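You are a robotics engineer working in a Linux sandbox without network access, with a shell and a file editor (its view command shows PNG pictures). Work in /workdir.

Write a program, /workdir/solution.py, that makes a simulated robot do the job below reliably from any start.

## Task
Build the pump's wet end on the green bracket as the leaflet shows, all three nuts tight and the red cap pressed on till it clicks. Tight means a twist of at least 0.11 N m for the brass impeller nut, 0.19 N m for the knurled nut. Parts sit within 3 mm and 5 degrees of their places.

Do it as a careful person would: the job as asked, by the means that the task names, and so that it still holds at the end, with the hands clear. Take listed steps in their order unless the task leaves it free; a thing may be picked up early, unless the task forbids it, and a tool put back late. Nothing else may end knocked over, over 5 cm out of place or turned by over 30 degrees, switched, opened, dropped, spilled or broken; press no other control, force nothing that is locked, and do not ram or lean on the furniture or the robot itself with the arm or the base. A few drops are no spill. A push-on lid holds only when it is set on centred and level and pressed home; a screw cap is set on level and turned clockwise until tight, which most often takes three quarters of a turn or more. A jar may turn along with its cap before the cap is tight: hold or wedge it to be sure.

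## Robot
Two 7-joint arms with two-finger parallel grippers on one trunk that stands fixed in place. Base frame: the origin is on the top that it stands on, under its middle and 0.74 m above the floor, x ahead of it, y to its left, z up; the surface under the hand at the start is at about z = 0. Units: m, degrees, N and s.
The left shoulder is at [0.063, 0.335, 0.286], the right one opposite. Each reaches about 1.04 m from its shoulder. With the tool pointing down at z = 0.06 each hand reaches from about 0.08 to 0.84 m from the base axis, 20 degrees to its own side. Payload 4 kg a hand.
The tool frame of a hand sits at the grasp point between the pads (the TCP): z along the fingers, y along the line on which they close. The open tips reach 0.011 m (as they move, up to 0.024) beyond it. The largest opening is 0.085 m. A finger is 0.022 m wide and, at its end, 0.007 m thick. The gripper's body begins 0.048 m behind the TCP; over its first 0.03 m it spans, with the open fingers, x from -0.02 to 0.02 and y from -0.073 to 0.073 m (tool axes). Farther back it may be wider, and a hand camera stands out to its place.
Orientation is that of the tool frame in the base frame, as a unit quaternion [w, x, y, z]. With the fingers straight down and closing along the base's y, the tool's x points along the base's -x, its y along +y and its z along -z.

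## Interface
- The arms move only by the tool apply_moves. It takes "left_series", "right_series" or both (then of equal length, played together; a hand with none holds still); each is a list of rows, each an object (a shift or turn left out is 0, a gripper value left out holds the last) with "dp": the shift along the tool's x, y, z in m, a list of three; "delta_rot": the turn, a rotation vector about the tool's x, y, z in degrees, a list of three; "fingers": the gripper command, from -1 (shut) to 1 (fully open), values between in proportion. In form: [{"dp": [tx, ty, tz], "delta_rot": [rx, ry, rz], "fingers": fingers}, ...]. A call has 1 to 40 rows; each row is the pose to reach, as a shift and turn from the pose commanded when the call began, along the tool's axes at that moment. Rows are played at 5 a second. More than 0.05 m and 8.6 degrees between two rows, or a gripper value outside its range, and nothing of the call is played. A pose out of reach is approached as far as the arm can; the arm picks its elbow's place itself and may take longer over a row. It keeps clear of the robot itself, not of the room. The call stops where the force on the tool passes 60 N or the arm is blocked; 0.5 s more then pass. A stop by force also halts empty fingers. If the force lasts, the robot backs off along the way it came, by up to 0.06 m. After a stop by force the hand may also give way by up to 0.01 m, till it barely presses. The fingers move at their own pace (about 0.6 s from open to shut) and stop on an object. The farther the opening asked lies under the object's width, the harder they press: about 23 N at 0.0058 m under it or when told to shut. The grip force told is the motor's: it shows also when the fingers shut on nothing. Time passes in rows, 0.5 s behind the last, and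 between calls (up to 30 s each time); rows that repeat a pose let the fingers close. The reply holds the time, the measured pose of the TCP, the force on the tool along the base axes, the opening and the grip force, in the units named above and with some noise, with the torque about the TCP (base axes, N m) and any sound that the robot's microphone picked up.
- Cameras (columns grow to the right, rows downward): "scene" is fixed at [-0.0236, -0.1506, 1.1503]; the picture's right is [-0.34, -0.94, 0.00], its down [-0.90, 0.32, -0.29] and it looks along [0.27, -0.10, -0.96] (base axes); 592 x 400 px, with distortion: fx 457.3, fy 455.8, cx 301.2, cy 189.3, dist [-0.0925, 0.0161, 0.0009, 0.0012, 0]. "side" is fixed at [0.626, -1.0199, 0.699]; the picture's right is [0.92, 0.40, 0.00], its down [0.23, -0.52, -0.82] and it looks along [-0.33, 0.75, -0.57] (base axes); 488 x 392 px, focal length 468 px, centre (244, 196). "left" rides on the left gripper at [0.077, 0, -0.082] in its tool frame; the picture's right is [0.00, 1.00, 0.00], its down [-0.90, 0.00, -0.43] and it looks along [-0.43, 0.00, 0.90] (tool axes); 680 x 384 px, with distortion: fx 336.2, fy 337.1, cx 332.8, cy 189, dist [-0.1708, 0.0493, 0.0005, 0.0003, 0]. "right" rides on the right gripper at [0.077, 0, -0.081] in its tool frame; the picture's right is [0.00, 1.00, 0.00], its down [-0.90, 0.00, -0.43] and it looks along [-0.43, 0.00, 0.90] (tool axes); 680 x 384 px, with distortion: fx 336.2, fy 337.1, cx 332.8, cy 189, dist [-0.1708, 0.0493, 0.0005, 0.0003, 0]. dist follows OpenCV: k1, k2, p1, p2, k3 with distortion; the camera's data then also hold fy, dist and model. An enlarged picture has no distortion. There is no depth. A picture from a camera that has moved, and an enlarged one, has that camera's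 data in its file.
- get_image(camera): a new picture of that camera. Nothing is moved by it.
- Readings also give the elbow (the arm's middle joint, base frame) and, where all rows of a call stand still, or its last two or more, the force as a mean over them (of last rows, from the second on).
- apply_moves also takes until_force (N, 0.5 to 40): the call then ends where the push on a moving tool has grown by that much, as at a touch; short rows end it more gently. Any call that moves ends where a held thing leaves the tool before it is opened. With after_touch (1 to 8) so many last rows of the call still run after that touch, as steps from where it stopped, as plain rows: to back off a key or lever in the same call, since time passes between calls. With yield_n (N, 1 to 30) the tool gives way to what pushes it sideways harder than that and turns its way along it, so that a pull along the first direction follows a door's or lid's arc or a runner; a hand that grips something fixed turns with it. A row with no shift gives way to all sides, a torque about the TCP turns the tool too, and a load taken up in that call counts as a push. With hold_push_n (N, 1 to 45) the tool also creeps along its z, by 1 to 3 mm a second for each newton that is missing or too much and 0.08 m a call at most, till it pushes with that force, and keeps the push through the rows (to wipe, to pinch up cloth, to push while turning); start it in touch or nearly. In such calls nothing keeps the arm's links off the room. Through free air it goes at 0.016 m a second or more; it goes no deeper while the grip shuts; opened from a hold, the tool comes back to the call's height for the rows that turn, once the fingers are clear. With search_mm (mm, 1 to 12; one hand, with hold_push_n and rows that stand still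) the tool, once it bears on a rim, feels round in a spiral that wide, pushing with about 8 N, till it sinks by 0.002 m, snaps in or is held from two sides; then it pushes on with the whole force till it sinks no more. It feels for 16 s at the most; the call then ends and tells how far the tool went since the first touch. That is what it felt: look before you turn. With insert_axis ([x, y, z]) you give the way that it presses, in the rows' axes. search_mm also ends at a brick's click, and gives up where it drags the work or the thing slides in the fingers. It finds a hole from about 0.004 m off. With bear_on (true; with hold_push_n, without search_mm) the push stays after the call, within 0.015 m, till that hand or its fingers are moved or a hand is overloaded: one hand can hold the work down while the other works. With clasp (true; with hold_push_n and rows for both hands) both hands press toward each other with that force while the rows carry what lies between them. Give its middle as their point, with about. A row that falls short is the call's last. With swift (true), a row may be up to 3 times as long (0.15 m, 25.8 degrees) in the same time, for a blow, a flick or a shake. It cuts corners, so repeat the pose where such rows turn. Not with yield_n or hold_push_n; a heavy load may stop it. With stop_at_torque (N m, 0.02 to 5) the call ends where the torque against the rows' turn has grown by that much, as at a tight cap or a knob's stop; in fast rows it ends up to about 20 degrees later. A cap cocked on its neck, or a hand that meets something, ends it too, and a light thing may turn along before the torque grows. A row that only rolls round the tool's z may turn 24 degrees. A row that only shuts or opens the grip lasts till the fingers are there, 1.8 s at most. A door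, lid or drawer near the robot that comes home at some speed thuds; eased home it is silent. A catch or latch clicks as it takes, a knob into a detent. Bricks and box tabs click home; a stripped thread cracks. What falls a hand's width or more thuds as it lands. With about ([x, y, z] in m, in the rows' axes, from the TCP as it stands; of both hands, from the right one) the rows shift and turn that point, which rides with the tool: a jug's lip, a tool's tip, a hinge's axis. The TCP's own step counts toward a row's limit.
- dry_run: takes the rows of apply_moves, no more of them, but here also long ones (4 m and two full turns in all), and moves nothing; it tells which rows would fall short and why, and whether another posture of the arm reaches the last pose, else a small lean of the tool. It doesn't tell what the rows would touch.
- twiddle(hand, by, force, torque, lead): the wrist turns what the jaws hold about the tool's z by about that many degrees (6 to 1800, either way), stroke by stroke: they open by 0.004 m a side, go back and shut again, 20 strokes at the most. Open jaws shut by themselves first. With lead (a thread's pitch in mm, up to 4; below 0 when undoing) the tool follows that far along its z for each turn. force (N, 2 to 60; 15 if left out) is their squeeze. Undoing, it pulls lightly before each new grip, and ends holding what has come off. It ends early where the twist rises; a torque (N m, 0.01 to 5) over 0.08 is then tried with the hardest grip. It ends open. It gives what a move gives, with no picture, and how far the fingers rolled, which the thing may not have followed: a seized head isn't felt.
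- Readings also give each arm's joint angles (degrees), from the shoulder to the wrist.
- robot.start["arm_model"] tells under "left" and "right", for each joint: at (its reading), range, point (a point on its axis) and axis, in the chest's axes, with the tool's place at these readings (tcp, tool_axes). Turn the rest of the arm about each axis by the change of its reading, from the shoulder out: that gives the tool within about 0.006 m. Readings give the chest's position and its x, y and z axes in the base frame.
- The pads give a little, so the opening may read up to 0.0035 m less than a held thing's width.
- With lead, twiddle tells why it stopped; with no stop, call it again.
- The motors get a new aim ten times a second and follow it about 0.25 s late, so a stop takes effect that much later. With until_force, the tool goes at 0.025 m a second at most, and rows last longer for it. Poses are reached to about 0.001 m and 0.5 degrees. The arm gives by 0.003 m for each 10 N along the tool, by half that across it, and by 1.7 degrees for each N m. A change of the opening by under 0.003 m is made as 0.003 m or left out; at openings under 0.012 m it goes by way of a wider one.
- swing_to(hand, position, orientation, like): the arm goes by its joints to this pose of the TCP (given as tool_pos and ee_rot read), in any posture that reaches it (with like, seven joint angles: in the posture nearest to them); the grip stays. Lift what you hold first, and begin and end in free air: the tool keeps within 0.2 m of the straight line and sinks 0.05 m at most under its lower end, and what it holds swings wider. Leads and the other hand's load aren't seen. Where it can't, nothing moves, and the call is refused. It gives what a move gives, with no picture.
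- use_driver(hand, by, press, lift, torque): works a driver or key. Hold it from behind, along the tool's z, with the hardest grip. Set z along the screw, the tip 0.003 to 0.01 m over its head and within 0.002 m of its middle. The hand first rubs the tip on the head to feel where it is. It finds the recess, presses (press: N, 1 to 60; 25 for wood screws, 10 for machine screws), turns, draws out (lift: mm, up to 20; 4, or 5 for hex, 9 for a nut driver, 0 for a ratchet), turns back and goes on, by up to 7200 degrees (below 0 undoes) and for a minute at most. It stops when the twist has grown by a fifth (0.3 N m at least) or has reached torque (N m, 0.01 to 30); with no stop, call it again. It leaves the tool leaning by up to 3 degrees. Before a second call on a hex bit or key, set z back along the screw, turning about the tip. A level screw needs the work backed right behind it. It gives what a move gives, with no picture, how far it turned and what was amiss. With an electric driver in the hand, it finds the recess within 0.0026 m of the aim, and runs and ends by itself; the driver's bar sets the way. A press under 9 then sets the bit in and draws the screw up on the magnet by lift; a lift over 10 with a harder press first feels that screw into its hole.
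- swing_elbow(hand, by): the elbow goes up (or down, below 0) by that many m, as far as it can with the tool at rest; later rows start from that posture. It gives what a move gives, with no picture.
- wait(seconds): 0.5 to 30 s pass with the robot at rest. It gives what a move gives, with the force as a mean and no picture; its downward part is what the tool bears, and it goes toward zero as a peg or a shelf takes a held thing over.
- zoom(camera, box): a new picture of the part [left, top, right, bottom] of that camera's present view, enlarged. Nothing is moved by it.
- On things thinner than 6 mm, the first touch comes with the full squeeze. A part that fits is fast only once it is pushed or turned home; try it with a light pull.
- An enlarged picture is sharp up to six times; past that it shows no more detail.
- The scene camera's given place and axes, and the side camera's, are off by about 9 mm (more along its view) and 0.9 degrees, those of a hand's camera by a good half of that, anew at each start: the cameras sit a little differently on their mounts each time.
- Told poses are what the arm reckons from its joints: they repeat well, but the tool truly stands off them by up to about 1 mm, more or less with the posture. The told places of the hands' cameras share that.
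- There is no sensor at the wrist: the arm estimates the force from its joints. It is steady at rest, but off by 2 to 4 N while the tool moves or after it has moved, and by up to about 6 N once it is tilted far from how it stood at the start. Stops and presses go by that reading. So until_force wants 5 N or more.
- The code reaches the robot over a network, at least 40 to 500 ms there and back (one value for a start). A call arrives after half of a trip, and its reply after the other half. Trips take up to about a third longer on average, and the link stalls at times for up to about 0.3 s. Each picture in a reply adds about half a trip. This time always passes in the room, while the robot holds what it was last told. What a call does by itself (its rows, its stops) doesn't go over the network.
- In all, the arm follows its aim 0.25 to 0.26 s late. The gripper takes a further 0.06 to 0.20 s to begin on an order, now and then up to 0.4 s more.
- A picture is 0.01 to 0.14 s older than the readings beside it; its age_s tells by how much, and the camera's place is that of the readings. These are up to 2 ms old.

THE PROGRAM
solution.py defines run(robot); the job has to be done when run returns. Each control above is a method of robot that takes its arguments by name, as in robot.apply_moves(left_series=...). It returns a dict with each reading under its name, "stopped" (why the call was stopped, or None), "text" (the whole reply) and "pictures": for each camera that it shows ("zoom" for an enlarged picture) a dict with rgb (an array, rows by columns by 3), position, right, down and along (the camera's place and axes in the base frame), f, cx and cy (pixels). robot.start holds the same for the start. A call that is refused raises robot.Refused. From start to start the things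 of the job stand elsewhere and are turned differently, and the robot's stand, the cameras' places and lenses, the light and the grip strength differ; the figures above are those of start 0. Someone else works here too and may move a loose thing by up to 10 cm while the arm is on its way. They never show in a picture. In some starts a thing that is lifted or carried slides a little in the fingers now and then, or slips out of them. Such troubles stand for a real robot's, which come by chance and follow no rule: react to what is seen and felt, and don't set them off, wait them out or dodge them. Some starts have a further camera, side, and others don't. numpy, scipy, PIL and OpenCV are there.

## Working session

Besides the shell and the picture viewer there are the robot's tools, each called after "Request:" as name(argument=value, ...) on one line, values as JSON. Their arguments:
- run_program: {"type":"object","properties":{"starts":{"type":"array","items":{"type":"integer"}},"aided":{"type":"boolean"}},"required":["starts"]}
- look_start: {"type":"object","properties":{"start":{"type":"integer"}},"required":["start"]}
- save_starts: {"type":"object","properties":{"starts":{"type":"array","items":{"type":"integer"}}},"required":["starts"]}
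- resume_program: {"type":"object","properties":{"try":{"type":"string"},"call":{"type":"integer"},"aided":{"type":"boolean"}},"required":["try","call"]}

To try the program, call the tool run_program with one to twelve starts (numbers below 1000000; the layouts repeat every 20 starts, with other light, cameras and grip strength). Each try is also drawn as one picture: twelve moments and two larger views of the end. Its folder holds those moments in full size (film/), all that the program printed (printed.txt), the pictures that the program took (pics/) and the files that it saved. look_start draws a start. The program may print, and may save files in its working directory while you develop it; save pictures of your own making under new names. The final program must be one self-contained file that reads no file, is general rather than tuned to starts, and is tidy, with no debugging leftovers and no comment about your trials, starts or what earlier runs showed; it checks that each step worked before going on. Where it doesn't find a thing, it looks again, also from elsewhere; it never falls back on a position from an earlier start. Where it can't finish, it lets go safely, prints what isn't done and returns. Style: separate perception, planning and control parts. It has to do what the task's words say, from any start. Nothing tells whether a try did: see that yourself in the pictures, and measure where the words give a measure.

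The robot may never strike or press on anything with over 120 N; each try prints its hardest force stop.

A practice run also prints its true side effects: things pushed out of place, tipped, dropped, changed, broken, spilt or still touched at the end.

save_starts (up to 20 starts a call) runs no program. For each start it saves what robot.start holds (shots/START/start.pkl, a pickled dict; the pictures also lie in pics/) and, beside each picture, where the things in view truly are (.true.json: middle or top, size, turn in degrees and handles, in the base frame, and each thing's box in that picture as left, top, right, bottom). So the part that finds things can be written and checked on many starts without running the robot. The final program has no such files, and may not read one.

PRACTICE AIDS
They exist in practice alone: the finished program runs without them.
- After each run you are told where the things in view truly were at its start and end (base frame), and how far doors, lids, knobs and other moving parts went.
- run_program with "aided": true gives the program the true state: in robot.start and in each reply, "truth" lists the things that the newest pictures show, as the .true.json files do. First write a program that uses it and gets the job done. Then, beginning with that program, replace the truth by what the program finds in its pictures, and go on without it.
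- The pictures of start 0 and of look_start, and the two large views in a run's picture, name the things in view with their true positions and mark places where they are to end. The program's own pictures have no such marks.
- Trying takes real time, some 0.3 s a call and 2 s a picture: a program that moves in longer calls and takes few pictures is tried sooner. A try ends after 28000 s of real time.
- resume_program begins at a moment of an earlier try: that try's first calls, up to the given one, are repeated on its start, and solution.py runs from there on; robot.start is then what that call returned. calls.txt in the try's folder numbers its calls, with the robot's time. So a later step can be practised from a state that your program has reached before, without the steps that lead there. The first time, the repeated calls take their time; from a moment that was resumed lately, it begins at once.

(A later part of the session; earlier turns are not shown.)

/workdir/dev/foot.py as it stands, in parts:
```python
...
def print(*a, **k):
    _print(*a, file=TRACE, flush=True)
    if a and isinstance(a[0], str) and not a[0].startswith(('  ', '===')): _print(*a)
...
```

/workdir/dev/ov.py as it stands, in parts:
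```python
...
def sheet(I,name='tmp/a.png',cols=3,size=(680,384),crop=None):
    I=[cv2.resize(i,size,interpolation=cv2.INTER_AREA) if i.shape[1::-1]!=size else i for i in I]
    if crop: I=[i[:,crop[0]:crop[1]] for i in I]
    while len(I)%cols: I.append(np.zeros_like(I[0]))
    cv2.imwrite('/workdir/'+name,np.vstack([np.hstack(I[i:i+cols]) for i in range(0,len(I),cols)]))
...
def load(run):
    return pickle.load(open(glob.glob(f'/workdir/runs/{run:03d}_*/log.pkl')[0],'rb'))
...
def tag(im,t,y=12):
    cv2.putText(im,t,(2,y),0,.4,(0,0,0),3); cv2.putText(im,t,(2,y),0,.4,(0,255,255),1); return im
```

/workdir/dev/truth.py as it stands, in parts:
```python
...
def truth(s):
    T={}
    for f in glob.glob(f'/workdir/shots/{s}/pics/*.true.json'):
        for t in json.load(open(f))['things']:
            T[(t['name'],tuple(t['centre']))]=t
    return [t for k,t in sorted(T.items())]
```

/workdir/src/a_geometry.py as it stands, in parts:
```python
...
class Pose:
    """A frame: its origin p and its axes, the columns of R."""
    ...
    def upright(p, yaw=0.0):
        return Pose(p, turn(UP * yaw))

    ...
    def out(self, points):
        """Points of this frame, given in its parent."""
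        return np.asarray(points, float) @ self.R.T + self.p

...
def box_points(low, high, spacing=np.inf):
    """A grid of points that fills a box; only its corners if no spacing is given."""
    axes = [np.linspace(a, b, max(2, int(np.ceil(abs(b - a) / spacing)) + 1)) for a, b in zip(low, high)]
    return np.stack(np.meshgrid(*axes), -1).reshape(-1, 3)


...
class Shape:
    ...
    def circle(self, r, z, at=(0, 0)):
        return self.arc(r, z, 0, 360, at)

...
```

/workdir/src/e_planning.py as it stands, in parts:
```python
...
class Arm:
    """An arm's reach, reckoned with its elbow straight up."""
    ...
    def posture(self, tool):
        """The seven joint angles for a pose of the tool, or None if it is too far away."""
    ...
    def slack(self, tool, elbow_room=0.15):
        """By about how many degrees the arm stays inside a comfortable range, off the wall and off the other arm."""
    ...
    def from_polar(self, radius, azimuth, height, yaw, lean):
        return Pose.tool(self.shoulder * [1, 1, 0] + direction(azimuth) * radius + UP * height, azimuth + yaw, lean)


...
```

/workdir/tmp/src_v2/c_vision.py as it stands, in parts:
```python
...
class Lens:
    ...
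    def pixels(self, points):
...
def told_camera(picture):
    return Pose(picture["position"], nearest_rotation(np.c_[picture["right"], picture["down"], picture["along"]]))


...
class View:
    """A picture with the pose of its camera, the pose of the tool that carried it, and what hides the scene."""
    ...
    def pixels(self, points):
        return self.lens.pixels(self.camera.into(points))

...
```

```bash
cd /workdir && cat tmp/exp.py; echo ------; cat dev/foot.py; echo ------; cat dev/dbg.py; echo -----; cat dev/ov.py; echo ----; cat dev/build.sh dev/tr.sh dev/ed.py dev/truth.py
```

```text
def tr(kind, p):
    T = TRUTH['things'] if isinstance(TRUTH, dict) else TRUTH
    T = [t for t in T if {'seal chamber': 'chamber', 'inlet cover': 'cover', 'impeller': 'impeller'}.get(kind.name, kind.name.split()[0]) in t['name'] and (kind is BRASS_NUT or 'brass' not in t['name'])]
    return min(T, key=lambda t: length(np.array(t['centre']) - p)) if T else None
def photo(job, hand, thing, tag):
    for yaw, lean, d in ((180, 20, .2), (130, -5, .16)):
        if job.crew.turn_eye(hand, thing.pose.p, yaw, lean, d):
            v = hand.look_at(thing, .012); t = tr(thing.kind.part, thing.pose.p)
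            pack('tip', v, kind=thing.kind.name, tilt=thing.kind.attitude.tilt, pose=P2(thing.pose), truth=t)
    _print(tag, thing.kind.name, round(thing.kind.attitude.tilt), (thing.pose.p[:2] * 1e3).round(), t and (t['centre'], t['tilt']))
    return t
def take(job, thing, leans, ok=lambda g: True):
    room = job.room; gs = []
    for side, arm in job.crew.arms.items():
        for lean in leans:
            for yaw in thing.pose.yaw + np.arange(0, 360, 180 if thing.kind.period == 360 else 60 if thing.kind.flats else 30):
                g = Grasp(thing, side, yaw, lean); s = min(arm.slack(g.pose), arm.slack(g.hover))
                if s > 3 and ok(g):
                    gap = room.clearance(g.pose.out(hand_points(round(g.opening / MM))), thing)
                    if gap > 0.002: gs.append(replace(g, cost=12 * (job.crew.active.side != side) + 1 / (gap + .004) * .5 + max(0, 10 - s)))
    for g in sorted(gs, key=lambda g: g.cost):
        hand = job.crew.hands[g.side]; job.scout.calibrate(hand); job.crew.engage(hand); hand.opening = g.opening
        if job.crew.try_to_go(hand, g.hover, [g.pose]): break
    else: raise Trouble('no grasp')
    if thing.kind is thing.kind.part: g = job.picker.spot(hand, g, 8 * MM); thing = g.thing
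    hand.settle(g.pose.shifted(UP * .03), .7 * MM)
    ok = hand.lower(g.pose, 8, g.pose.p[2] + MM); hand.set_opening(0); room.loose.remove(thing)
    hand.held, hand.grip = Thing(thing.kind.part, hand.pose.inverse() @ thing.pose @ thing.kind.attitude), hand.width
    hand.move(g.hover); print('  took', g.lean, ok, hand.width)
    return hand, g
def _run(robot):
    job = Job(robot); job.prepare()
    for kind in (KNURLED_NUT, CERAMIC, SPRING, BRASS_NUT, CAP, IMPELLER, DIFFUSER, CHAMBER, COVER):
        try:
            thing = job.room.known(kind)[0]
            hand, g = take(job, thing, (-30,) if kind is not IMPELLER else (-30,))
            thing = job.picker.set_down(hand, 60); t = photo(job, hand, thing, 'side')
            if kind in (BRASS_NUT, COVER): continue
            if t: thing.pose.p[:2] = t['centre'][:2] if kind is not IMPELLER else thing.pose.p[:2]
            # on to upside down: come from the foot's side
            ups = lambda P: np.degrees(np.arctan2(P.R[0, 2], -P.R[2, 2]))
            hand, g = take(job, thing, (-30, 60, -12, 30), lambda g: -33 < wrap(ups(g.pose.inverse() @ thing.pose @ thing.kind.attitude) + 180) < 63)
            up = ups(hand.held.pose)
            thing = job.picker.set_down(hand, float(np.clip(wrap(up + 180), -30, 60))); photo(job, hand, thing, 'flip')
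        except Trouble as e:
            _print(kind.name, 'TROUBLE', e); job.get_clear()
------
import sys, os
VERBOSE = True
_call = Link.call
def call(self, name, **a):
    t = time.time()
    r = _call(self, name, **a); self.count = getattr(self, 'count', 0) + 1
    if r.get('truth'): globals()['TRUTH'] = r['truth']
    if name in ('zoom', 'get_image', 'wait'): return r
    if name == 'dry_run':
        if 'short' in r['text']: print(f'  #{self.count} dry', r['text'][:200])
        return r
    s = a.get('hand') or [k for k in a if k.endswith('_series')][0][:-7]
    o = {k: (round(v, 2) if isinstance(v, float) else v) for k, v in a.items() if not k.endswith('_series') and k not in ('hand', 'position', 'orientation', 'like')}
    w, x, y, z = r[s+'_ee_rot']; P = Pose(r[s+'_tool_pos'], Rotation.from_quat([x, y, z, w]).as_matrix())
    e = {k: (v[:110] if isinstance(v, str) else v) for k, v in extra(r).items()}
    e.update({k: v for k, v in r.items() if 'out of reach' in k})
    e = {k: v for k, v in e.items() if 'joints allow' not in k}
    print(f"  #{self.count} t={r['time']} {name[:5]} {s[0]} n={len(a.get(s+'_series', []))} {o or ''} p={(P.p*1e3).round(1).tolist()} yaw={wrap(P.yaw):.1f} F={r[s+'_force']} w={r[s+'_grip_width']*1e3:.1f} q={np.round(r[s+'_joint angles']).astype(int).tolist()} {e or ''}")
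    return r
Link.call = call
def show(t): return 'None' if t is None else f"{t.kind.name} {(t.pose.p*1e3).round(1).tolist()} yaw={wrap(t.pose.yaw):.1f} tilt={min(t.pose.tilt,180-t.pose.tilt):.1f} s={t.score:.2f}"
def P2(p): return (p.p, p.R)
def wrapf(name, after):
    f = globals()[name]
    def g(*a, **k):
        r = f(*a, **k); after(r, *a, **k); return r
    globals()[name] = g
def a_rec(r, view, guesses, *a, **k):
    print('  recognise', [(g.kind.name[:5], round(g.score, 2)) for g in guesses[:2]], (guesses[0].pose.p[:2]*1e3).round().tolist(), '->', show(r), true_near(r.kind, r.pose) if r else true_near(guesses[0].kind, guesses[0].pose))
    pack('rec', view, guesses=[(g.kind.name, P2(g.pose), g.score) for g in guesses], **(dict(kind=r.kind.name, pose=P2(r.pose), score=r.score) if r else {}))
wrapf('recognise', a_rec)
TRUTH = None
def true_near(kind, pose):
    T = TRUTH['things'] if isinstance(TRUTH, dict) else TRUTH or []
    mid = pose.out([0, 0, kind.height / 2])
    T = [t for t in T if {'seal chamber': 'chamber', 'inlet cover': 'cover'}.get(kind.name, kind.name.split()[0]) in t['name']]
    if not T: return ''
    t = min(T, key=lambda t: length(np.array(t['centre']) - mid))
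    return f" | true-est {((np.array(t['centre']) - mid)*1e3).round(1).tolist()} tilt {t.get('tilt')}"
def a_held(r, view, thing):
    print('  held', show(r), 'was', (thing.pose.p*1e3).round(1).tolist(), round(wrap(thing.pose.yaw), 1), true_near(r.kind, view.tool @ r.pose)); pack('held', view, kind=r.kind.name, pose=P2(view.tool @ r.pose), score=r.score, before=P2(thing.pose))
wrapf('fit_held', a_held)
def a_seat(r, view, kind, seat, others):
    print('  seated', show(r), 'off', ((r.pose.p-seat.p)*1e3).round(1).tolist(), true_near(kind, r.pose)); pack('seated', view, kind=r.kind.name, pose=P2(r.pose), score=r.score, seat=P2(seat), others=[(o.kind.name, P2(o.pose)) for o in others])
wrapf('fit_seated', a_seat)
def a_cal(r, view, shape, near, span):
    print('  cal', show(r)); pack('cal', view, kind='bracket', pose=P2(r.pose), score=r.score, near=P2(near))
wrapf('fit_bracket_closely', a_cal)
def a_refit(r, view, shape, known):
    print('  refit', ((r.p-known.p)*1e3).round(2).tolist(), round(wrap(r.yaw-known.yaw), 2), round(match_score([view], shape, r), 2)); pack('refit', view, kind='bracket', pose=P2(r), known=P2(known))
wrapf('refit_bracket', a_refit)
wrapf('solve_mount', lambda r, *a: print('  mount', r[0].p*1e3, rotvec_of(r[0].R), 'bracket', r[1].p*1e3, round(wrap(r[1].yaw), 2), 'miss', round(r[2]*1e3, 2)))
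def a_fb(r, views):
    print('  find_bracket', None if r is None else (r.p*1e3, round(wrap(r.yaw), 1)))
    for v in views: pack('fb', v)
wrapf('find_bracket', a_fb)
def a_leaf(r, views, near, span, turns):
    print('  leaflet', r[0].p*1e3, round(wrap(r[0].yaw), 1), round(r[1], 2))
    if span > .1:
        for v in views: pack('leaf', v, near=P2(near))
wrapf('fit_leaflet', a_leaf)
_scan = Scout.scan
def scan(self, hand, views):
    for v in views: pack('scan', v, leaflet=P2(self.room.leaflet), bracket=P2(self.room.bracket))
    t = time.time(); _scan(self, hand, views)
    print('  scan', len(views), round(time.time()-t, 1), 's; missing', {k.name: self.missing(k) for k in PARTS if self.missing(k)})
Scout.scan = scan
_do = Job.do
def do(self, step):
    print(f'=== step {STEPS.index(step)} {step.kind.name} call {self.crew.link.count} real {time.time()-T0:.0f}')
    snapshot(self, STEPS.index(step))
    _do(self, step)
Job.do = do
def snapshot(job, i):
    r = job.room; th = lambda L: [(t.kind.name, P2(t.pose), t.score) for t in L]
    pickle.dump(dict(i=i, count=job.crew.link.count, bracket=P2(r.bracket), leaflet=P2(r.leaflet), cartons=dict(r.cartons), loose=th(r.loose), built=th(r.built), active=job.crew.active and job.crew.active.side,
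        hands={s: dict(lens=h.lens.__dict__, told_mount=P2(h.told_mount), mount_error=P2(h.mount_error), bracket=h.bracket and P2(h.bracket), aim=P2(h.aim), opening=h.opening, parking=P2(h.arm.parking)) for s, h in job.crew.hands.items()}), open(f'state{i}.pkl', 'wb'))
_run = run
T0 = time.time()
RESUME = globals().get('RESUME')
_print = print
TRACE = open('trace.txt', 'w')
def print(*a, **k):
    _print(*a, file=TRACE, flush=True)
    if a and isinstance(a[0], str) and not a[0].startswith(('  ', '===')): _print(*a)
def resumed(robot):
    S = pickle.load(open(RESUME, 'rb')); K = {k.name: k for k in PARTS}
    pics = {c: robot.get_image(camera=c)['pictures'][c] for c in ('left', 'right', 'scene')}
    robot.start = {**robot.start, **robot.wait(seconds=0.5), 'pictures': pics}
    def prepare(job):
        r = job.room; r.bracket, r.leaflet = Pose(*S['bracket']), Pose(*S['leaflet']); job.crew.link.count = S['count'] + 4; r.cartons.update(S.get('cartons', {}))
        r.loose[:] = [Thing(K[n], Pose(*p), *s) for n, p, *s in S['loose']]; r.built[:] = [Thing(K[n], Pose(*p)) for n, p, *s in S['built']]
        for s, h in job.crew.hands.items():
            d = S['hands'][s]; h.told_mount, h.mount_error, h.aim, h.opening = Pose(*d['told_mount']), Pose(*d['mount_error']), Pose(*d['aim']), d['opening']
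            h.bracket = d['bracket'] and Pose(*d['bracket'])
        for s, h in job.crew.hands.items():
            o = job.crew.other(h); h.arm.parking = Pose(*S['hands'][s]['parking']) if 'parking' in S['hands'][s] else plan_parking(h.arm, r, o.arm)
        for s, h in job.crew.hands.items():
            o = job.crew.other(h).arm; h.arm.neighbour = o.skeleton(o.elbow(o.posture(o.parking)), o.parking)
        job.crew.active = S['active'] and job.crew.hands[S['active']]
    Job.prepare = prepare
    do1 = Job.do
    Job.do = lambda self, step: do1(self, step) if STEPS.index(step) >= S['i'] else None
def run(robot):
    global T0; T0 = time.time()
    try:
        if RESUME: resumed(robot)
        _run(robot)
    except Exception: _print(traceback.format_exc()[-900:]); print('  ' + traceback.format_exc())
    print('real', round(time.time()-T0), 'cpu', round(time.process_time())); save()
------

# ---- dev only ----
import pickle, time, traceback
np.set_printoptions(legacy='1.25', suppress=True, precision=2, linewidth=200)
LOG = []
def overlay(view, shape, pose, im=None, col=(0, 0, 255)):
    if im is None:
        im = view.rgb[:, :, ::-1].copy()
        cs, _ = cv2.findContours(1 - view.clear, cv2.RETR_LIST, cv2.CHAIN_APPROX_SIMPLE); cv2.drawContours(im, cs, -1, (255, 128, 0), 1)
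    if shape is not None:
        _, px, n = view.edges(shape, pose)
        for p in px: cv2.circle(im, (int(p[0] * 16), int(p[1] * 16)), 14, col, -1, cv2.LINE_AA, 4)
    return im
def short(h):
    r = h.link.readings; s = h.side
    return f"t={r['time']} p={h.pose.p*1e3} yaw={h.pose.yaw:.1f} F={r[s+'_force']} Tz={r[s+'_ft_torque'][2]} w={h.width} gf={r[s+'_grip_force']} q={np.round(r[s+'_joint angles']).astype(int).tolist()}"
def extra(reply):
    return {k: v for k, v in reply.items() if not k.startswith(('left_', 'right_', 'chest')) and k not in ('text', 'pictures', 'truth', 'time', 'arm_model') and v is not None}
def pack(tag, view, **more):
    l = view.lens
    LOG.append(dict(tag=tag, rgb=view.rgb, focal=l.focal, centre=l.centre, bend=l.bend, camera=(view.camera.p, view.camera.R),
                    tool=(view.tool.p, view.tool.R) if view.tool else None, clear=np.packbits(view.clear), **more))
def save():
    pickle.dump(LOG, open('log.pkl', 'wb'))
-----
import glob,pickle,sys
src='\n\n'.join(open(f).read() for f in sorted(glob.glob('/workdir/src/[a-z]_*.py')))
exec(compile(src,'solution','exec'))
np.set_printoptions(legacy='1.25',suppress=True,precision=2,linewidth=170)
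def overlay(view,shape,pose,im=None,col=(0,0,255),mask=True):
    if im is None:
        im=view.rgb[:,:,::-1].copy()
        if mask:
            cs,_=cv2.findContours(1-view.clear,cv2.RETR_LIST,cv2.CHAIN_APPROX_SIMPLE); cv2.drawContours(im,cs,-1,(255,128,0),1)
    if shape is not None:
        _,px,n=view.edges(shape,pose)
        for p in px: cv2.circle(im,(int(p[0]*16),int(p[1]*16)),14,col,-1,cv2.LINE_AA,4)
    return im
def sheet(I,name='tmp/a.png',cols=3,size=(680,384),crop=None):
    I=[cv2.resize(i,size,interpolation=cv2.INTER_AREA) if i.shape[1::-1]!=size else i for i in I]
    if crop: I=[i[:,crop[0]:crop[1]] for i in I]
    while len(I)%cols: I.append(np.zeros_like(I[0]))
    cv2.imwrite('/workdir/'+name,np.vstack([np.hstack(I[i:i+cols]) for i in range(0,len(I),cols)]))
def unpack(e):
    v=View({'rgb':e['rgb'],'f':e['focal'][0],'fy':e['focal'][1],'cx':e['centre'][0]+.5,'cy':e['centre'][1]+.5,'dist':e['bend']},Pose(*e['camera']),Pose(*e['tool']) if e['tool'] else None)
    v.clear=np.unpackbits(e['clear'])[:v.clear.size].reshape(v.clear.shape).copy(); return v
def load(run):
    return pickle.load(open(glob.glob(f'/workdir/runs/{run:03d}_*/log.pkl')[0],'rb'))
KINDS={k.name:k for k in [*PARTS,BRACKET]}
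def label(im,t):
    im=im.copy(); cv2.putText(im,t,(125,16),0,.5,(0,0,0),3); cv2.putText(im,t,(125,16),0,.5,(0,255,255),1); return im
def loadall(run):
    out=[]
    for f in sorted(glob.glob(f'/workdir/runs/{run:03d}_*/log.pkl')):
        for e in pickle.load(open(f,'rb')): e['start']=int(f.split('start')[1].split('/')[0]); out.append(e)
    return out
def crop(v,pose,kind,size=150,im=None):
    px=v.pixels(pose.out(kind.hull)); c=(px.min(0)+px.max(0))/2; h=(px.max(0)-px.min(0)).max()*.65
    M=np.array([[2*h/size,0,c[0]-h],[0,2*h/size,c[1]-h]])
    return cv2.warpAffine(v.rgb[:,:,::-1].copy() if im is None else im,M,(size,size),flags=cv2.INTER_LINEAR|cv2.WARP_INVERSE_MAP)
def tag(im,t,y=12):
    cv2.putText(im,t,(2,y),0,.4,(0,0,0),3); cv2.putText(im,t,(2,y),0,.4,(0,255,255),1); return im
----
#!/bin/bash
# usage: build.sh [dev footer files...]
cd /workdir
python - "$@" <<'P'
import glob,sys
parts=[open(f).read().strip('\n') for f in sorted(glob.glob('src/[a-z]_*.py'))+sys.argv[1:]]
open('solution.py','w').write('\n\n\n'.join(parts)+'\n')
P
python -m py_compile solution.py && wc -l solution.py
#!/bin/bash
# usage: tr.sh run_folder from_regex [lines] [width]
sed -n "/$2/,\$p" /workdir/runs/$1/trace.txt | sed "s/ q=\[[^]]*\]//; s/'stopped': 'stopped in row [0-9]* ([a-z]* hand): the force on the tool changed by as much as was asked[^']*'/TOUCH/; s/'stopped in row [0-9]* ([a-z]* hand)': '[^']*'//; s/'force': 15, //; s/ F=\[[^,]*,[^,]*, / Fz=/; s/ n=[0-9]*//; s/'stopped': 'the twist at the wrist rose to the torque asked for'/TWIST/; s/'until_force': /uf/; s/'fingers rolled'/roll/; s/ t=[0-9.]*//; s/ apply//" | cut -c1-${4:-200} | head -${3:-60}
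import glob
def _path(k): return k if '/' in k else glob.glob(f'/workdir/src/{k}_*.py')[0]
def sub(path, old, new, count=1):
    path=_path(path); s=open(path).read()
    assert old in s, (path, old[:70])
    open(path,'w').write(s.replace(old,new,count))
def cut(path, start, end, new):
    path=_path(path); s=open(path).read(); i=s.index(start); j=s.index(end,i) if end else len(s)
    open(path,'w').write(s[:i]+new+s[j:])
import json,glob,numpy as np
def truth(s):
    T={}
    for f in glob.glob(f'/workdir/shots/{s}/pics/*.true.json'):
        for t in json.load(open(f))['things']:
            T[(t['name'],tuple(t['centre']))]=t
    return [t for k,t in sorted(T.items())]
```

Request:
run_program(starts=[42], aided=true)

```text
start 42: the program ran to its end; ended at 347 s after 188 calls; force stops 0; side effects: none; picture: runs/023_start42/film.png
truly, at the start (base frame, m): ceramic seal ring middle [0.25, 0.269, 0.005], turned 149.0 degrees; spring seal middle [0.275, 0.184, 0.008], turned -57.0 degrees; steel seal chamber middle [0.163, 0.213, 0.014], turned 46.0 degrees; impeller middle [0.392, 0.12, 0.011], turned -76.0 degrees; impeller middle [0.092, 0.087, 0.011], turned -62.0 degrees; impeller middle [0.235, 0.448, 0.011], turned 100.0 degrees; diffuser ring middle [0.134, -0.138, 0.013], turned -46.0 degrees; diffuser ring middle [0.247, -0.279, 0.013], turned 88.0 degrees; inlet cover middle [0.376, -0.258, 0.027], turned -32.0 degrees; brass impeller nut middle [0.191, -0.064, 0.008], turned 176.0 degrees; knurled nut middle [0.343, -0.061, 0.009], turned -71.0 degrees; knurled nut middle [0.369, -0.38, 0.009], turned -41.0 degrees; red dust cap middle [0.252, -0.148, 0.008], turned 70.0 degrees; leaflet middle [0.574, -0.03, 0.133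], turned -88.0 degrees
truly, at the end (base frame, m): ceramic seal ring middle [0.362, 0.289, 0.005], turned 21.0 degrees; spring seal middle [0.361, 0.411, 0.008], turned -12.0 degrees; steel seal chamber middle [0.39, -0.01, 0.014], turned -90.0 degrees; impeller middle [0.391, 0.198, 0.011], turned -50.0 degrees; impeller middle [0.092, 0.087, 0.011], turned -62.0 degrees; impeller middle [0.235, 0.448, 0.011], turned 100.0 degrees; diffuser ring middle [0.134, -0.138, 0.013], turned -46.0 degrees; diffuser ring middle [0.22, -0.235, 0.03], turned -45.0 degrees; inlet cover middle [0.361, -0.25, 0.027], turned 105.0 degrees; brass impeller nut middle [0.129, -0.011, 0.008], turned 162.0 degrees; knurled nut middle [0.361, -0.131, 0.009], turned -134.0 degrees; knurled nut middle [0.369, -0.38, 0.009], turned -41.0 degrees; red dust cap middle [0.274, -0.16, 0.008], turned 33.0 degrees; leaflet middle [0.574, -0.03, 0.133], turned -88.0 degrees; shaft seal carton middle [0.59, -0.47, 0.045], turned -97.0 degrees
knurled nut TROUBLE there is no free place to set it down
ceramic seal ring TROUBLE there is no free place to set it down
spring seal TROUBLE there is no free place to set it down
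brass nut TROUBLE there is no free place to set it down
red cap TROUBLE there is no free place to set it down
impeller TROUBLE there is no free place to set it down
side diffuser ring 90 [ 225. -242.] ([0.22, -0.235, 0.03], 90)
diffuser ring TROUBLE no grasp
seal chamber TROUBLE there is no free place to set it down
inlet cover TROUBLE there is no free place to set it down
real 187 cpu 11
```

```bash
cd /workdir && cat > tmp/t.py <<'E'
exec(open('/workdir/dev/ov.py').read())
S=pickle.load(open('shots/0/start.pkl','rb'))
arm=Arm(S,'left'); print(arm.limits.T, arm.upper, arm.fore, arm.wrist_to_tcp, arm.shoulder)
for lean in (60,45,35,-30):
    print('lean',lean)
    for r in np.arange(.25,.9,.06):
        print(f'{r:.2f}',''.join('#' if min(arm.slack(arm.from_polar(r,0,z,y,lean)) for z in (.02,.075))>5 else '.' for y in range(0,360,10)), arm.posture(arm.from_polar(r,0,.02,180,lean)))
E
python tmp/t.py; dev/tr.sh 023_start42 'took' 400 230 | grep -v recognise | grep -v '  #' | head -40
```

```text
[[-175. -126. -175.    2. -175. -117. -175.]
 [ 175.  126.  175.  145.  175.  117.  175.]] 0.4208292409041938 0.314440026078106 0.3095004684972221 [0.06 0.33 0.29]
lean 60
0.25 .................................... [-180.    154.47    0.    174.23 -180.     88.7    -0.  ]
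0.31 .................................... [ -0.   136.81   0.   171.7   -0.   171.49  -0.  ]
0.37 .................................... [  -0.    100.15    0.    163.11 -180.    143.27 -180.  ]
0.43 .................................... [  -0.     79.39    0.    153.77 -180.    113.17 -180.  ]
0.49 ......####.................####..... [  -0.     68.6     0.    144.1  -180.     92.69 -180.  ]
0.55 .......#####.............#####...... [  -0.     63.31    0.    134.09 -180.     77.4  -180.  ]
0.61 .........####...........####........ [  -0.     61.28    0.    123.66 -180.     64.94 -180.  ]
0.67 ..........###...........###......... [  -0.     61.36    0.    112.68 -180.     54.05 -180.  ]
0.73 ...........###.........###.......... [  -0.     62.99    0.    100.94 -180.     43.93  180.  ]
0.79 ............##.........##........... [  -0.     65.93    0.     88.09 -180.     34.02 -180.  ]
0.85 ..............#.......#............. [  -0.     70.21    0.     73.53 -180.     23.74 -180.  ]
lean 45
0.25 .................................... None
0.31 .................................... None
0.37 .................................... [  -0.     68.09    0.    161.46 -180.     94.55 -180.  ]
0.43 .......###.................###...... [  -0.     55.9     0.    149.99 -180.     70.9   180.  ]
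0.49 .....#######.............#######.... [  -0.     51.48    0.    139.17 -180.     55.65  180.  ]
0.55 ......#######...........#######..... [  -0.     50.54    0.    128.32 -180.     43.87  180.  ]
0.61 ........######.........######....... [  -0.     51.59    0.    117.15 -180.     33.74  180.  ]
0.67 .........#####.........#####........ [  -0.     54.      0.    105.39 -180.     24.39  180.  ]
0.73 ...........####.......####.......... [  -0.     57.52    0.     92.71 -180.     15.23  180.  ]
0.79 ............####.....####........... [  -0.     62.16    0.     78.57 -180.      5.73  180.  ]
0.85 ..............###...###............. [-0.   68.26  0.   61.92 -0.    4.83  0.  ]
lean 35
0.25 .................................... None
0.31 .................................... [  -0.     64.23    0.    167.39 -180.     86.63 -180.  ]
0.37 .................................... [  -0.     48.97    0.    154.45 -180.     58.42  180.  ]
0.43 ......######.............######..... [  -0.     44.7     0.    143.26 -180.     42.95  180.  ]
0.49 .....#########.........#########.... [  -0.     44.22    0.    132.32 -180.     31.54 -180.  ]
0.55 ....##########.........##########... [  -0.     45.69    0.    121.2  -180.     21.89  180.  ]
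0.61 .......########.......########...... [  -0.     48.42    0.    109.6  -180.     13.02  180.  ]
0.67 .........#######.....#######........ [  -0.     52.14    0.     97.23 -180.      4.36  180.  ]
0.73 ...........######...######.......... [-0.   56.84  0.   83.62 -0.    4.54  0.  ]
0.79 .............###########............ [-0.   62.74  0.   67.96 -0.   14.3   0.  ]
0.85 ...............#######.............. [-0.   70.65  0.   48.2  -0.   26.15  0.  ]
lean -30
0.25 .........###################........ [ -0.    44.96   0.   115.07   0.    49.97   0.  ]
0.31 .......#######################...... [ -0.   48.5   0.  103.1   0.   58.4   0. ]
0.37 ......#########################..... [-0.   52.94  0.   90.13  0.   66.93  0.  ]
0.43 ......#########################..... [-0.   58.4   0.   75.57  0.   76.04  0.  ]
0.49 .....###########################.... [-0.   65.33  0.   58.13  0.   86.54  0.  ]
0.55 ....#############################... [ -0.    75.57   0.    33.49   0.   100.94   0.  ]
0.61 ...##########...........##########.. None
0.67 ..########.................########. None
0.73 .#######.....................####### None
0.79 ..####.........................####. None
0.85 ..#...............................#. None
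  took -30 True 0.024
  took -30 True 0.0264
  took -30 True 0.024
  took -30 True 0.016
  took -30 True 0.0408
  took -30 True 0.0176
  took -30 True 0.0595
  took -30 True 0.06
  cal bracket [271.6, 51.6, 5.7] yaw=-90.3 tilt=0.3 s=0.75
  cal bracket [275.0, 48.6, 4.7] yaw=-90.3 tilt=0.4 s=0.68
  cal bracket [268.3, 53.7, 5.6] yaw=-90.3 tilt=0.3 s=0.74
  cal bracket [273.5, 54.4, 4.5] yaw=-90.2 tilt=0.4 s=0.73
  mount [-0.   -0.33  6.71] [-0.25 -0.12 -0.22] bracket [269.89  49.95  -0.33] -90.15 miss 0.22
  took -30 True 0.0339
real 187 cpu 11
```

View /workdir/runs/023_start42/film.png

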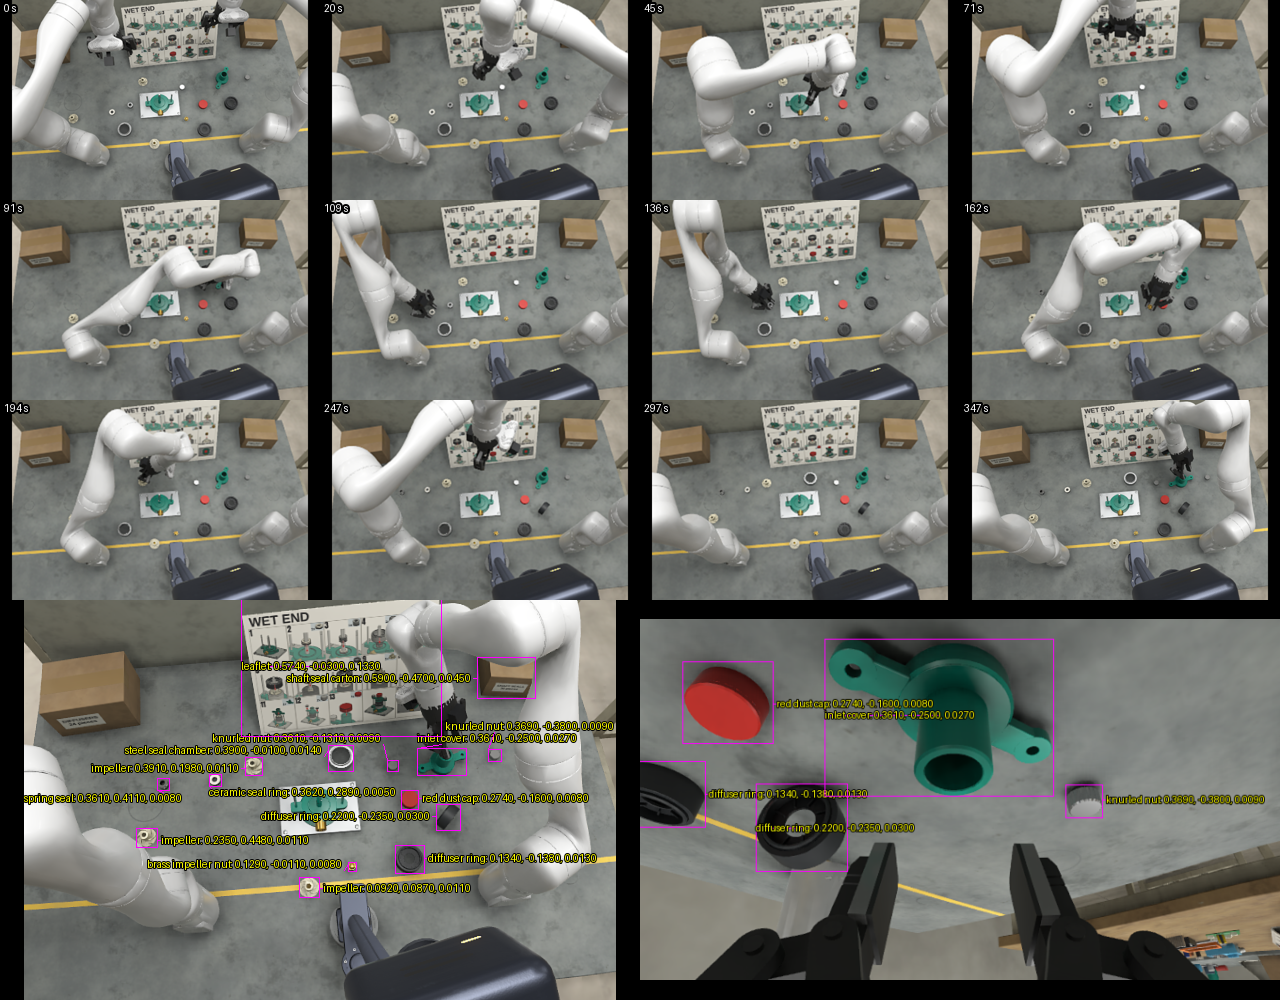

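```bash
cd /workdir && grep -l "left the fingers\|no longer where\|not lie in" runs/*/printed.txt runs/*/trace.txt 2>/dev/null | xargs grep -h -c "" >/dev/null; for f in runs/*/; do n=$(cat $f/printed.txt 2>/dev/null | grep -i "left the fingers\|not lie in\|askew\|left the tool" | cut -c1-110 | sort | uniq -c | tr '\n' ';'); [ -n "$n" ] && echo "$f $n"; done; ls runs | tr '\n' ' '; ls runs/021_start43; grep -n -B6 -A3 "left the fingers" runs/021_start43/trace.txt | cut -c1-260 | head -30
```

```text
runs/007_start3/       1   STOP stopped in row 1 (right hand): the held thing left the tool; the commanded pose is now the measured one;
runs/017_start40/       1 Trouble with the knurled nut: it lies askew in the fingers.;
runs/017_start41/       1 Trouble with the diffuser ring: the diffuser ring left the fingers.;
runs/021_start43/       1 Trouble with the knurled nut: the knurled nut left the fingers.;
runs/021_start44/       1 Trouble with the knurled nut: the knurled nut left the fingers.;
002_start14 003_start14 004_start14 005_start14 006_start14 007_start3 008_start3 009_start3 010_start3 011_start20 011_start21 011_start22 011_start24 011_start25 011_start26 011_start27 011_start28 011_start29 011_start30 012_start6 013_start6 014_start6 015_start12 015_start9 016_start12 017_start40 017_start41 017_start45 017_start49 018_start12 019_start45 020_start45 021_start42 021_start43 021_start44 021_start46 021_start47 021_start48 022_start47 023_start42 calls.txt
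film
film.png
log.pkl
pics
printed.txt
solution.py
state0.pkl
state1.pkl
state10.pkl
state11.pkl
state2.pkl
state3.pkl
state4.pkl
state5.pkl
state6.pkl
state7.pkl
state8.pkl
state9.pkl
trace.txt
353-  #357 t=651.5 apply l n=3 {'until_force': 8} p=[141.4, -209.9, 33.7] yaw=-135.1 F=[0.0, 0.9, 1.1] w=37.2 q=[62, 48, -16, 97, -14, 28, -105] 
354-  #358 t=652.5 apply l n=2  p=[141.6, -209.9, 33.6] yaw=-135.1 F=[0.2, 0.8, 1.1] w=37.2 q=[62, 48, -16, 97, -14, 28, -105] 
355-  recognise [('knurl', 0.37)] [138.0, -213.0] -> knurled nut [138.2, -212.5, -0.6] yaw=7.4 tilt=0.0 s=0.51  | true-est [0.8, -0.5, 1.1] tilt 0
356-  #360 t=654.2 apply l n=2  p=[141.6, -209.9, 33.6] yaw=-135.1 F=[-0.2, 0.8, 0.7] w=24.8 q=[62, 48, -16, 97, -13, 28, -105] 
357-  #361 t=655.2 apply l n=2  p=[141.7, -208.8, 89.5] yaw=-135.0 F=[-0.1, 0.7, 1.2] w=15.2 q=[61, 42, -16, 96, -12, 35, -108] 
358-  #362 t=655.8 apply l n=2  p=[142.2, -209.9, 88.2] yaw=-135.1 F=[0.1, 0.6, 1.5] w=0.0 q=[61, 42, -16, 95, -12, 35, -108] {'stopped': 'stopped in row 1 (left hand): the held thing left the tool; the commanded pose is now the measured one', 'stopped in row 
359:Trouble with the knurled nut: the knurled nut left the fingers.
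360-  #363 t=657.2 apply l n=2  p=[142.2, -209.9, 88.1] yaw=-135.1 F=[0.0, 0.5, 1.5] w=30.0 q=[61, 42, -16, 95, -12, 35, -108] 
361-  #364 t=658.5 apply l n=3  p=[142.0, -209.3, 200.4] yaw=-135.0 F=[-0.6, 0.4, -0.4] w=30.0 q=[62, 32, -14, 88, -12, 51, -112] 
362-  #366 t=664.8 apply l n=27  p=[168.8, -76.4, 300.1] yaw=70.0 F=[0.4, -1.5, 0.3] w=85.3 q=[22, 13, -53, 102, -1, 56, 38] 
```

```bash
cd /workdir && cat > tmp/t.py <<'E'
exec(open('/workdir/dev/ov.py').read()); exec(open('/workdir/dev/truth.py').read())
I=[]
for s in sorted(int(d.split('/')[-1]) for d in glob.glob('shots/*'))[:20]:
    S=pickle.load(open(f'shots/{s}/start.pkl','rb'))
    L=[t for t in truth(s) if t['name']=='leaflet']
    if 'side' not in S['pictures'] or not L: continue
    p=S['pictures']['side']; v=View(p,told_camera(p)); im=p['rgb'][:,:,::-1].copy()
    lf=Pose.upright(np.array(L[0]['centre'])*[1,1,0],L[0]['turn'] if 'turn' in L[0] else L[0]['turn_deg'])
    for q in v.pixels(lf.out(box_points((-.64,-.7,0),(.64,.06,0),.08)[::2])): cv2.circle(im,(int(q[0]),int(q[1])),1,(0,0,255),-1)
    I.append(tag(im,str(s)))
sheet(I[:6],size=(400,320))
print(L[0])
E
python tmp/t.py
```

```text
Traceback (most recent call last):
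  File "/workdir/tmp/t.py", line 8, in <module>
    lf=Pose.upright(np.array(L[0]['centre'])*[1,1,0],L[0]['turn'] if 'turn' in L[0] else L[0]['turn_deg'])
                                                                                         ~~~~^^^^^^^^^^^^
KeyError: 'turn_deg'
```

View /workdir/tmp/a.png

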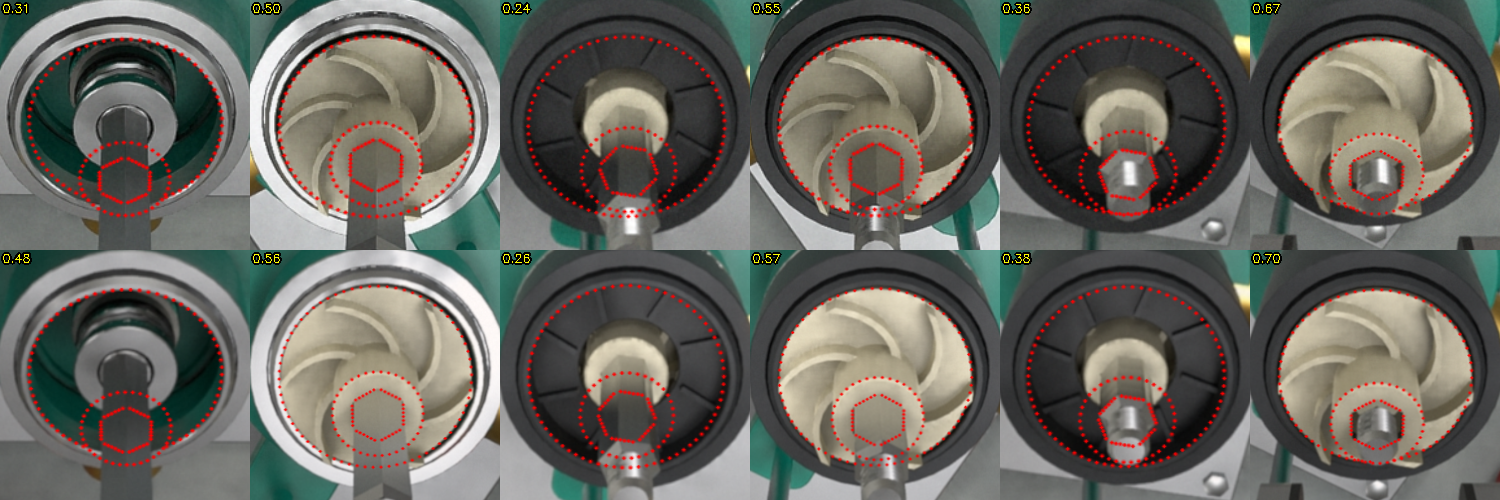

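```bash
cd /workdir && python -c "
exec(open('dev/truth.py').read()); print([t for t in truth(0) if t['name']=='leaflet'][0])"; sed -i "s/L\[0\]\['turn'\] if 'turn' in L\[0\] else L\[0\]\['turn_deg'\]/L[0]['yaw']/" tmp/t.py; python tmp/t.py
```

```text
{'name': 'leaflet', 'centre': [0.586, 0.077, 0.133], 'size': [0.42, 0.193, 0.265], 'yaw': -46.0, 'tilt': 0, 'foot_top_z': [0.0, 0.265], 'box': [226, 30, 605, 403]}
{'name': 'leaflet', 'centre': [0.444, 0.327, 0.133], 'size': [0.42, 0.193, 0.265], 'yaw': 1.0, 'tilt': 0, 'foot_top_z': [0.0, 0.265], 'box': [379, -23, 674, 349]}
```

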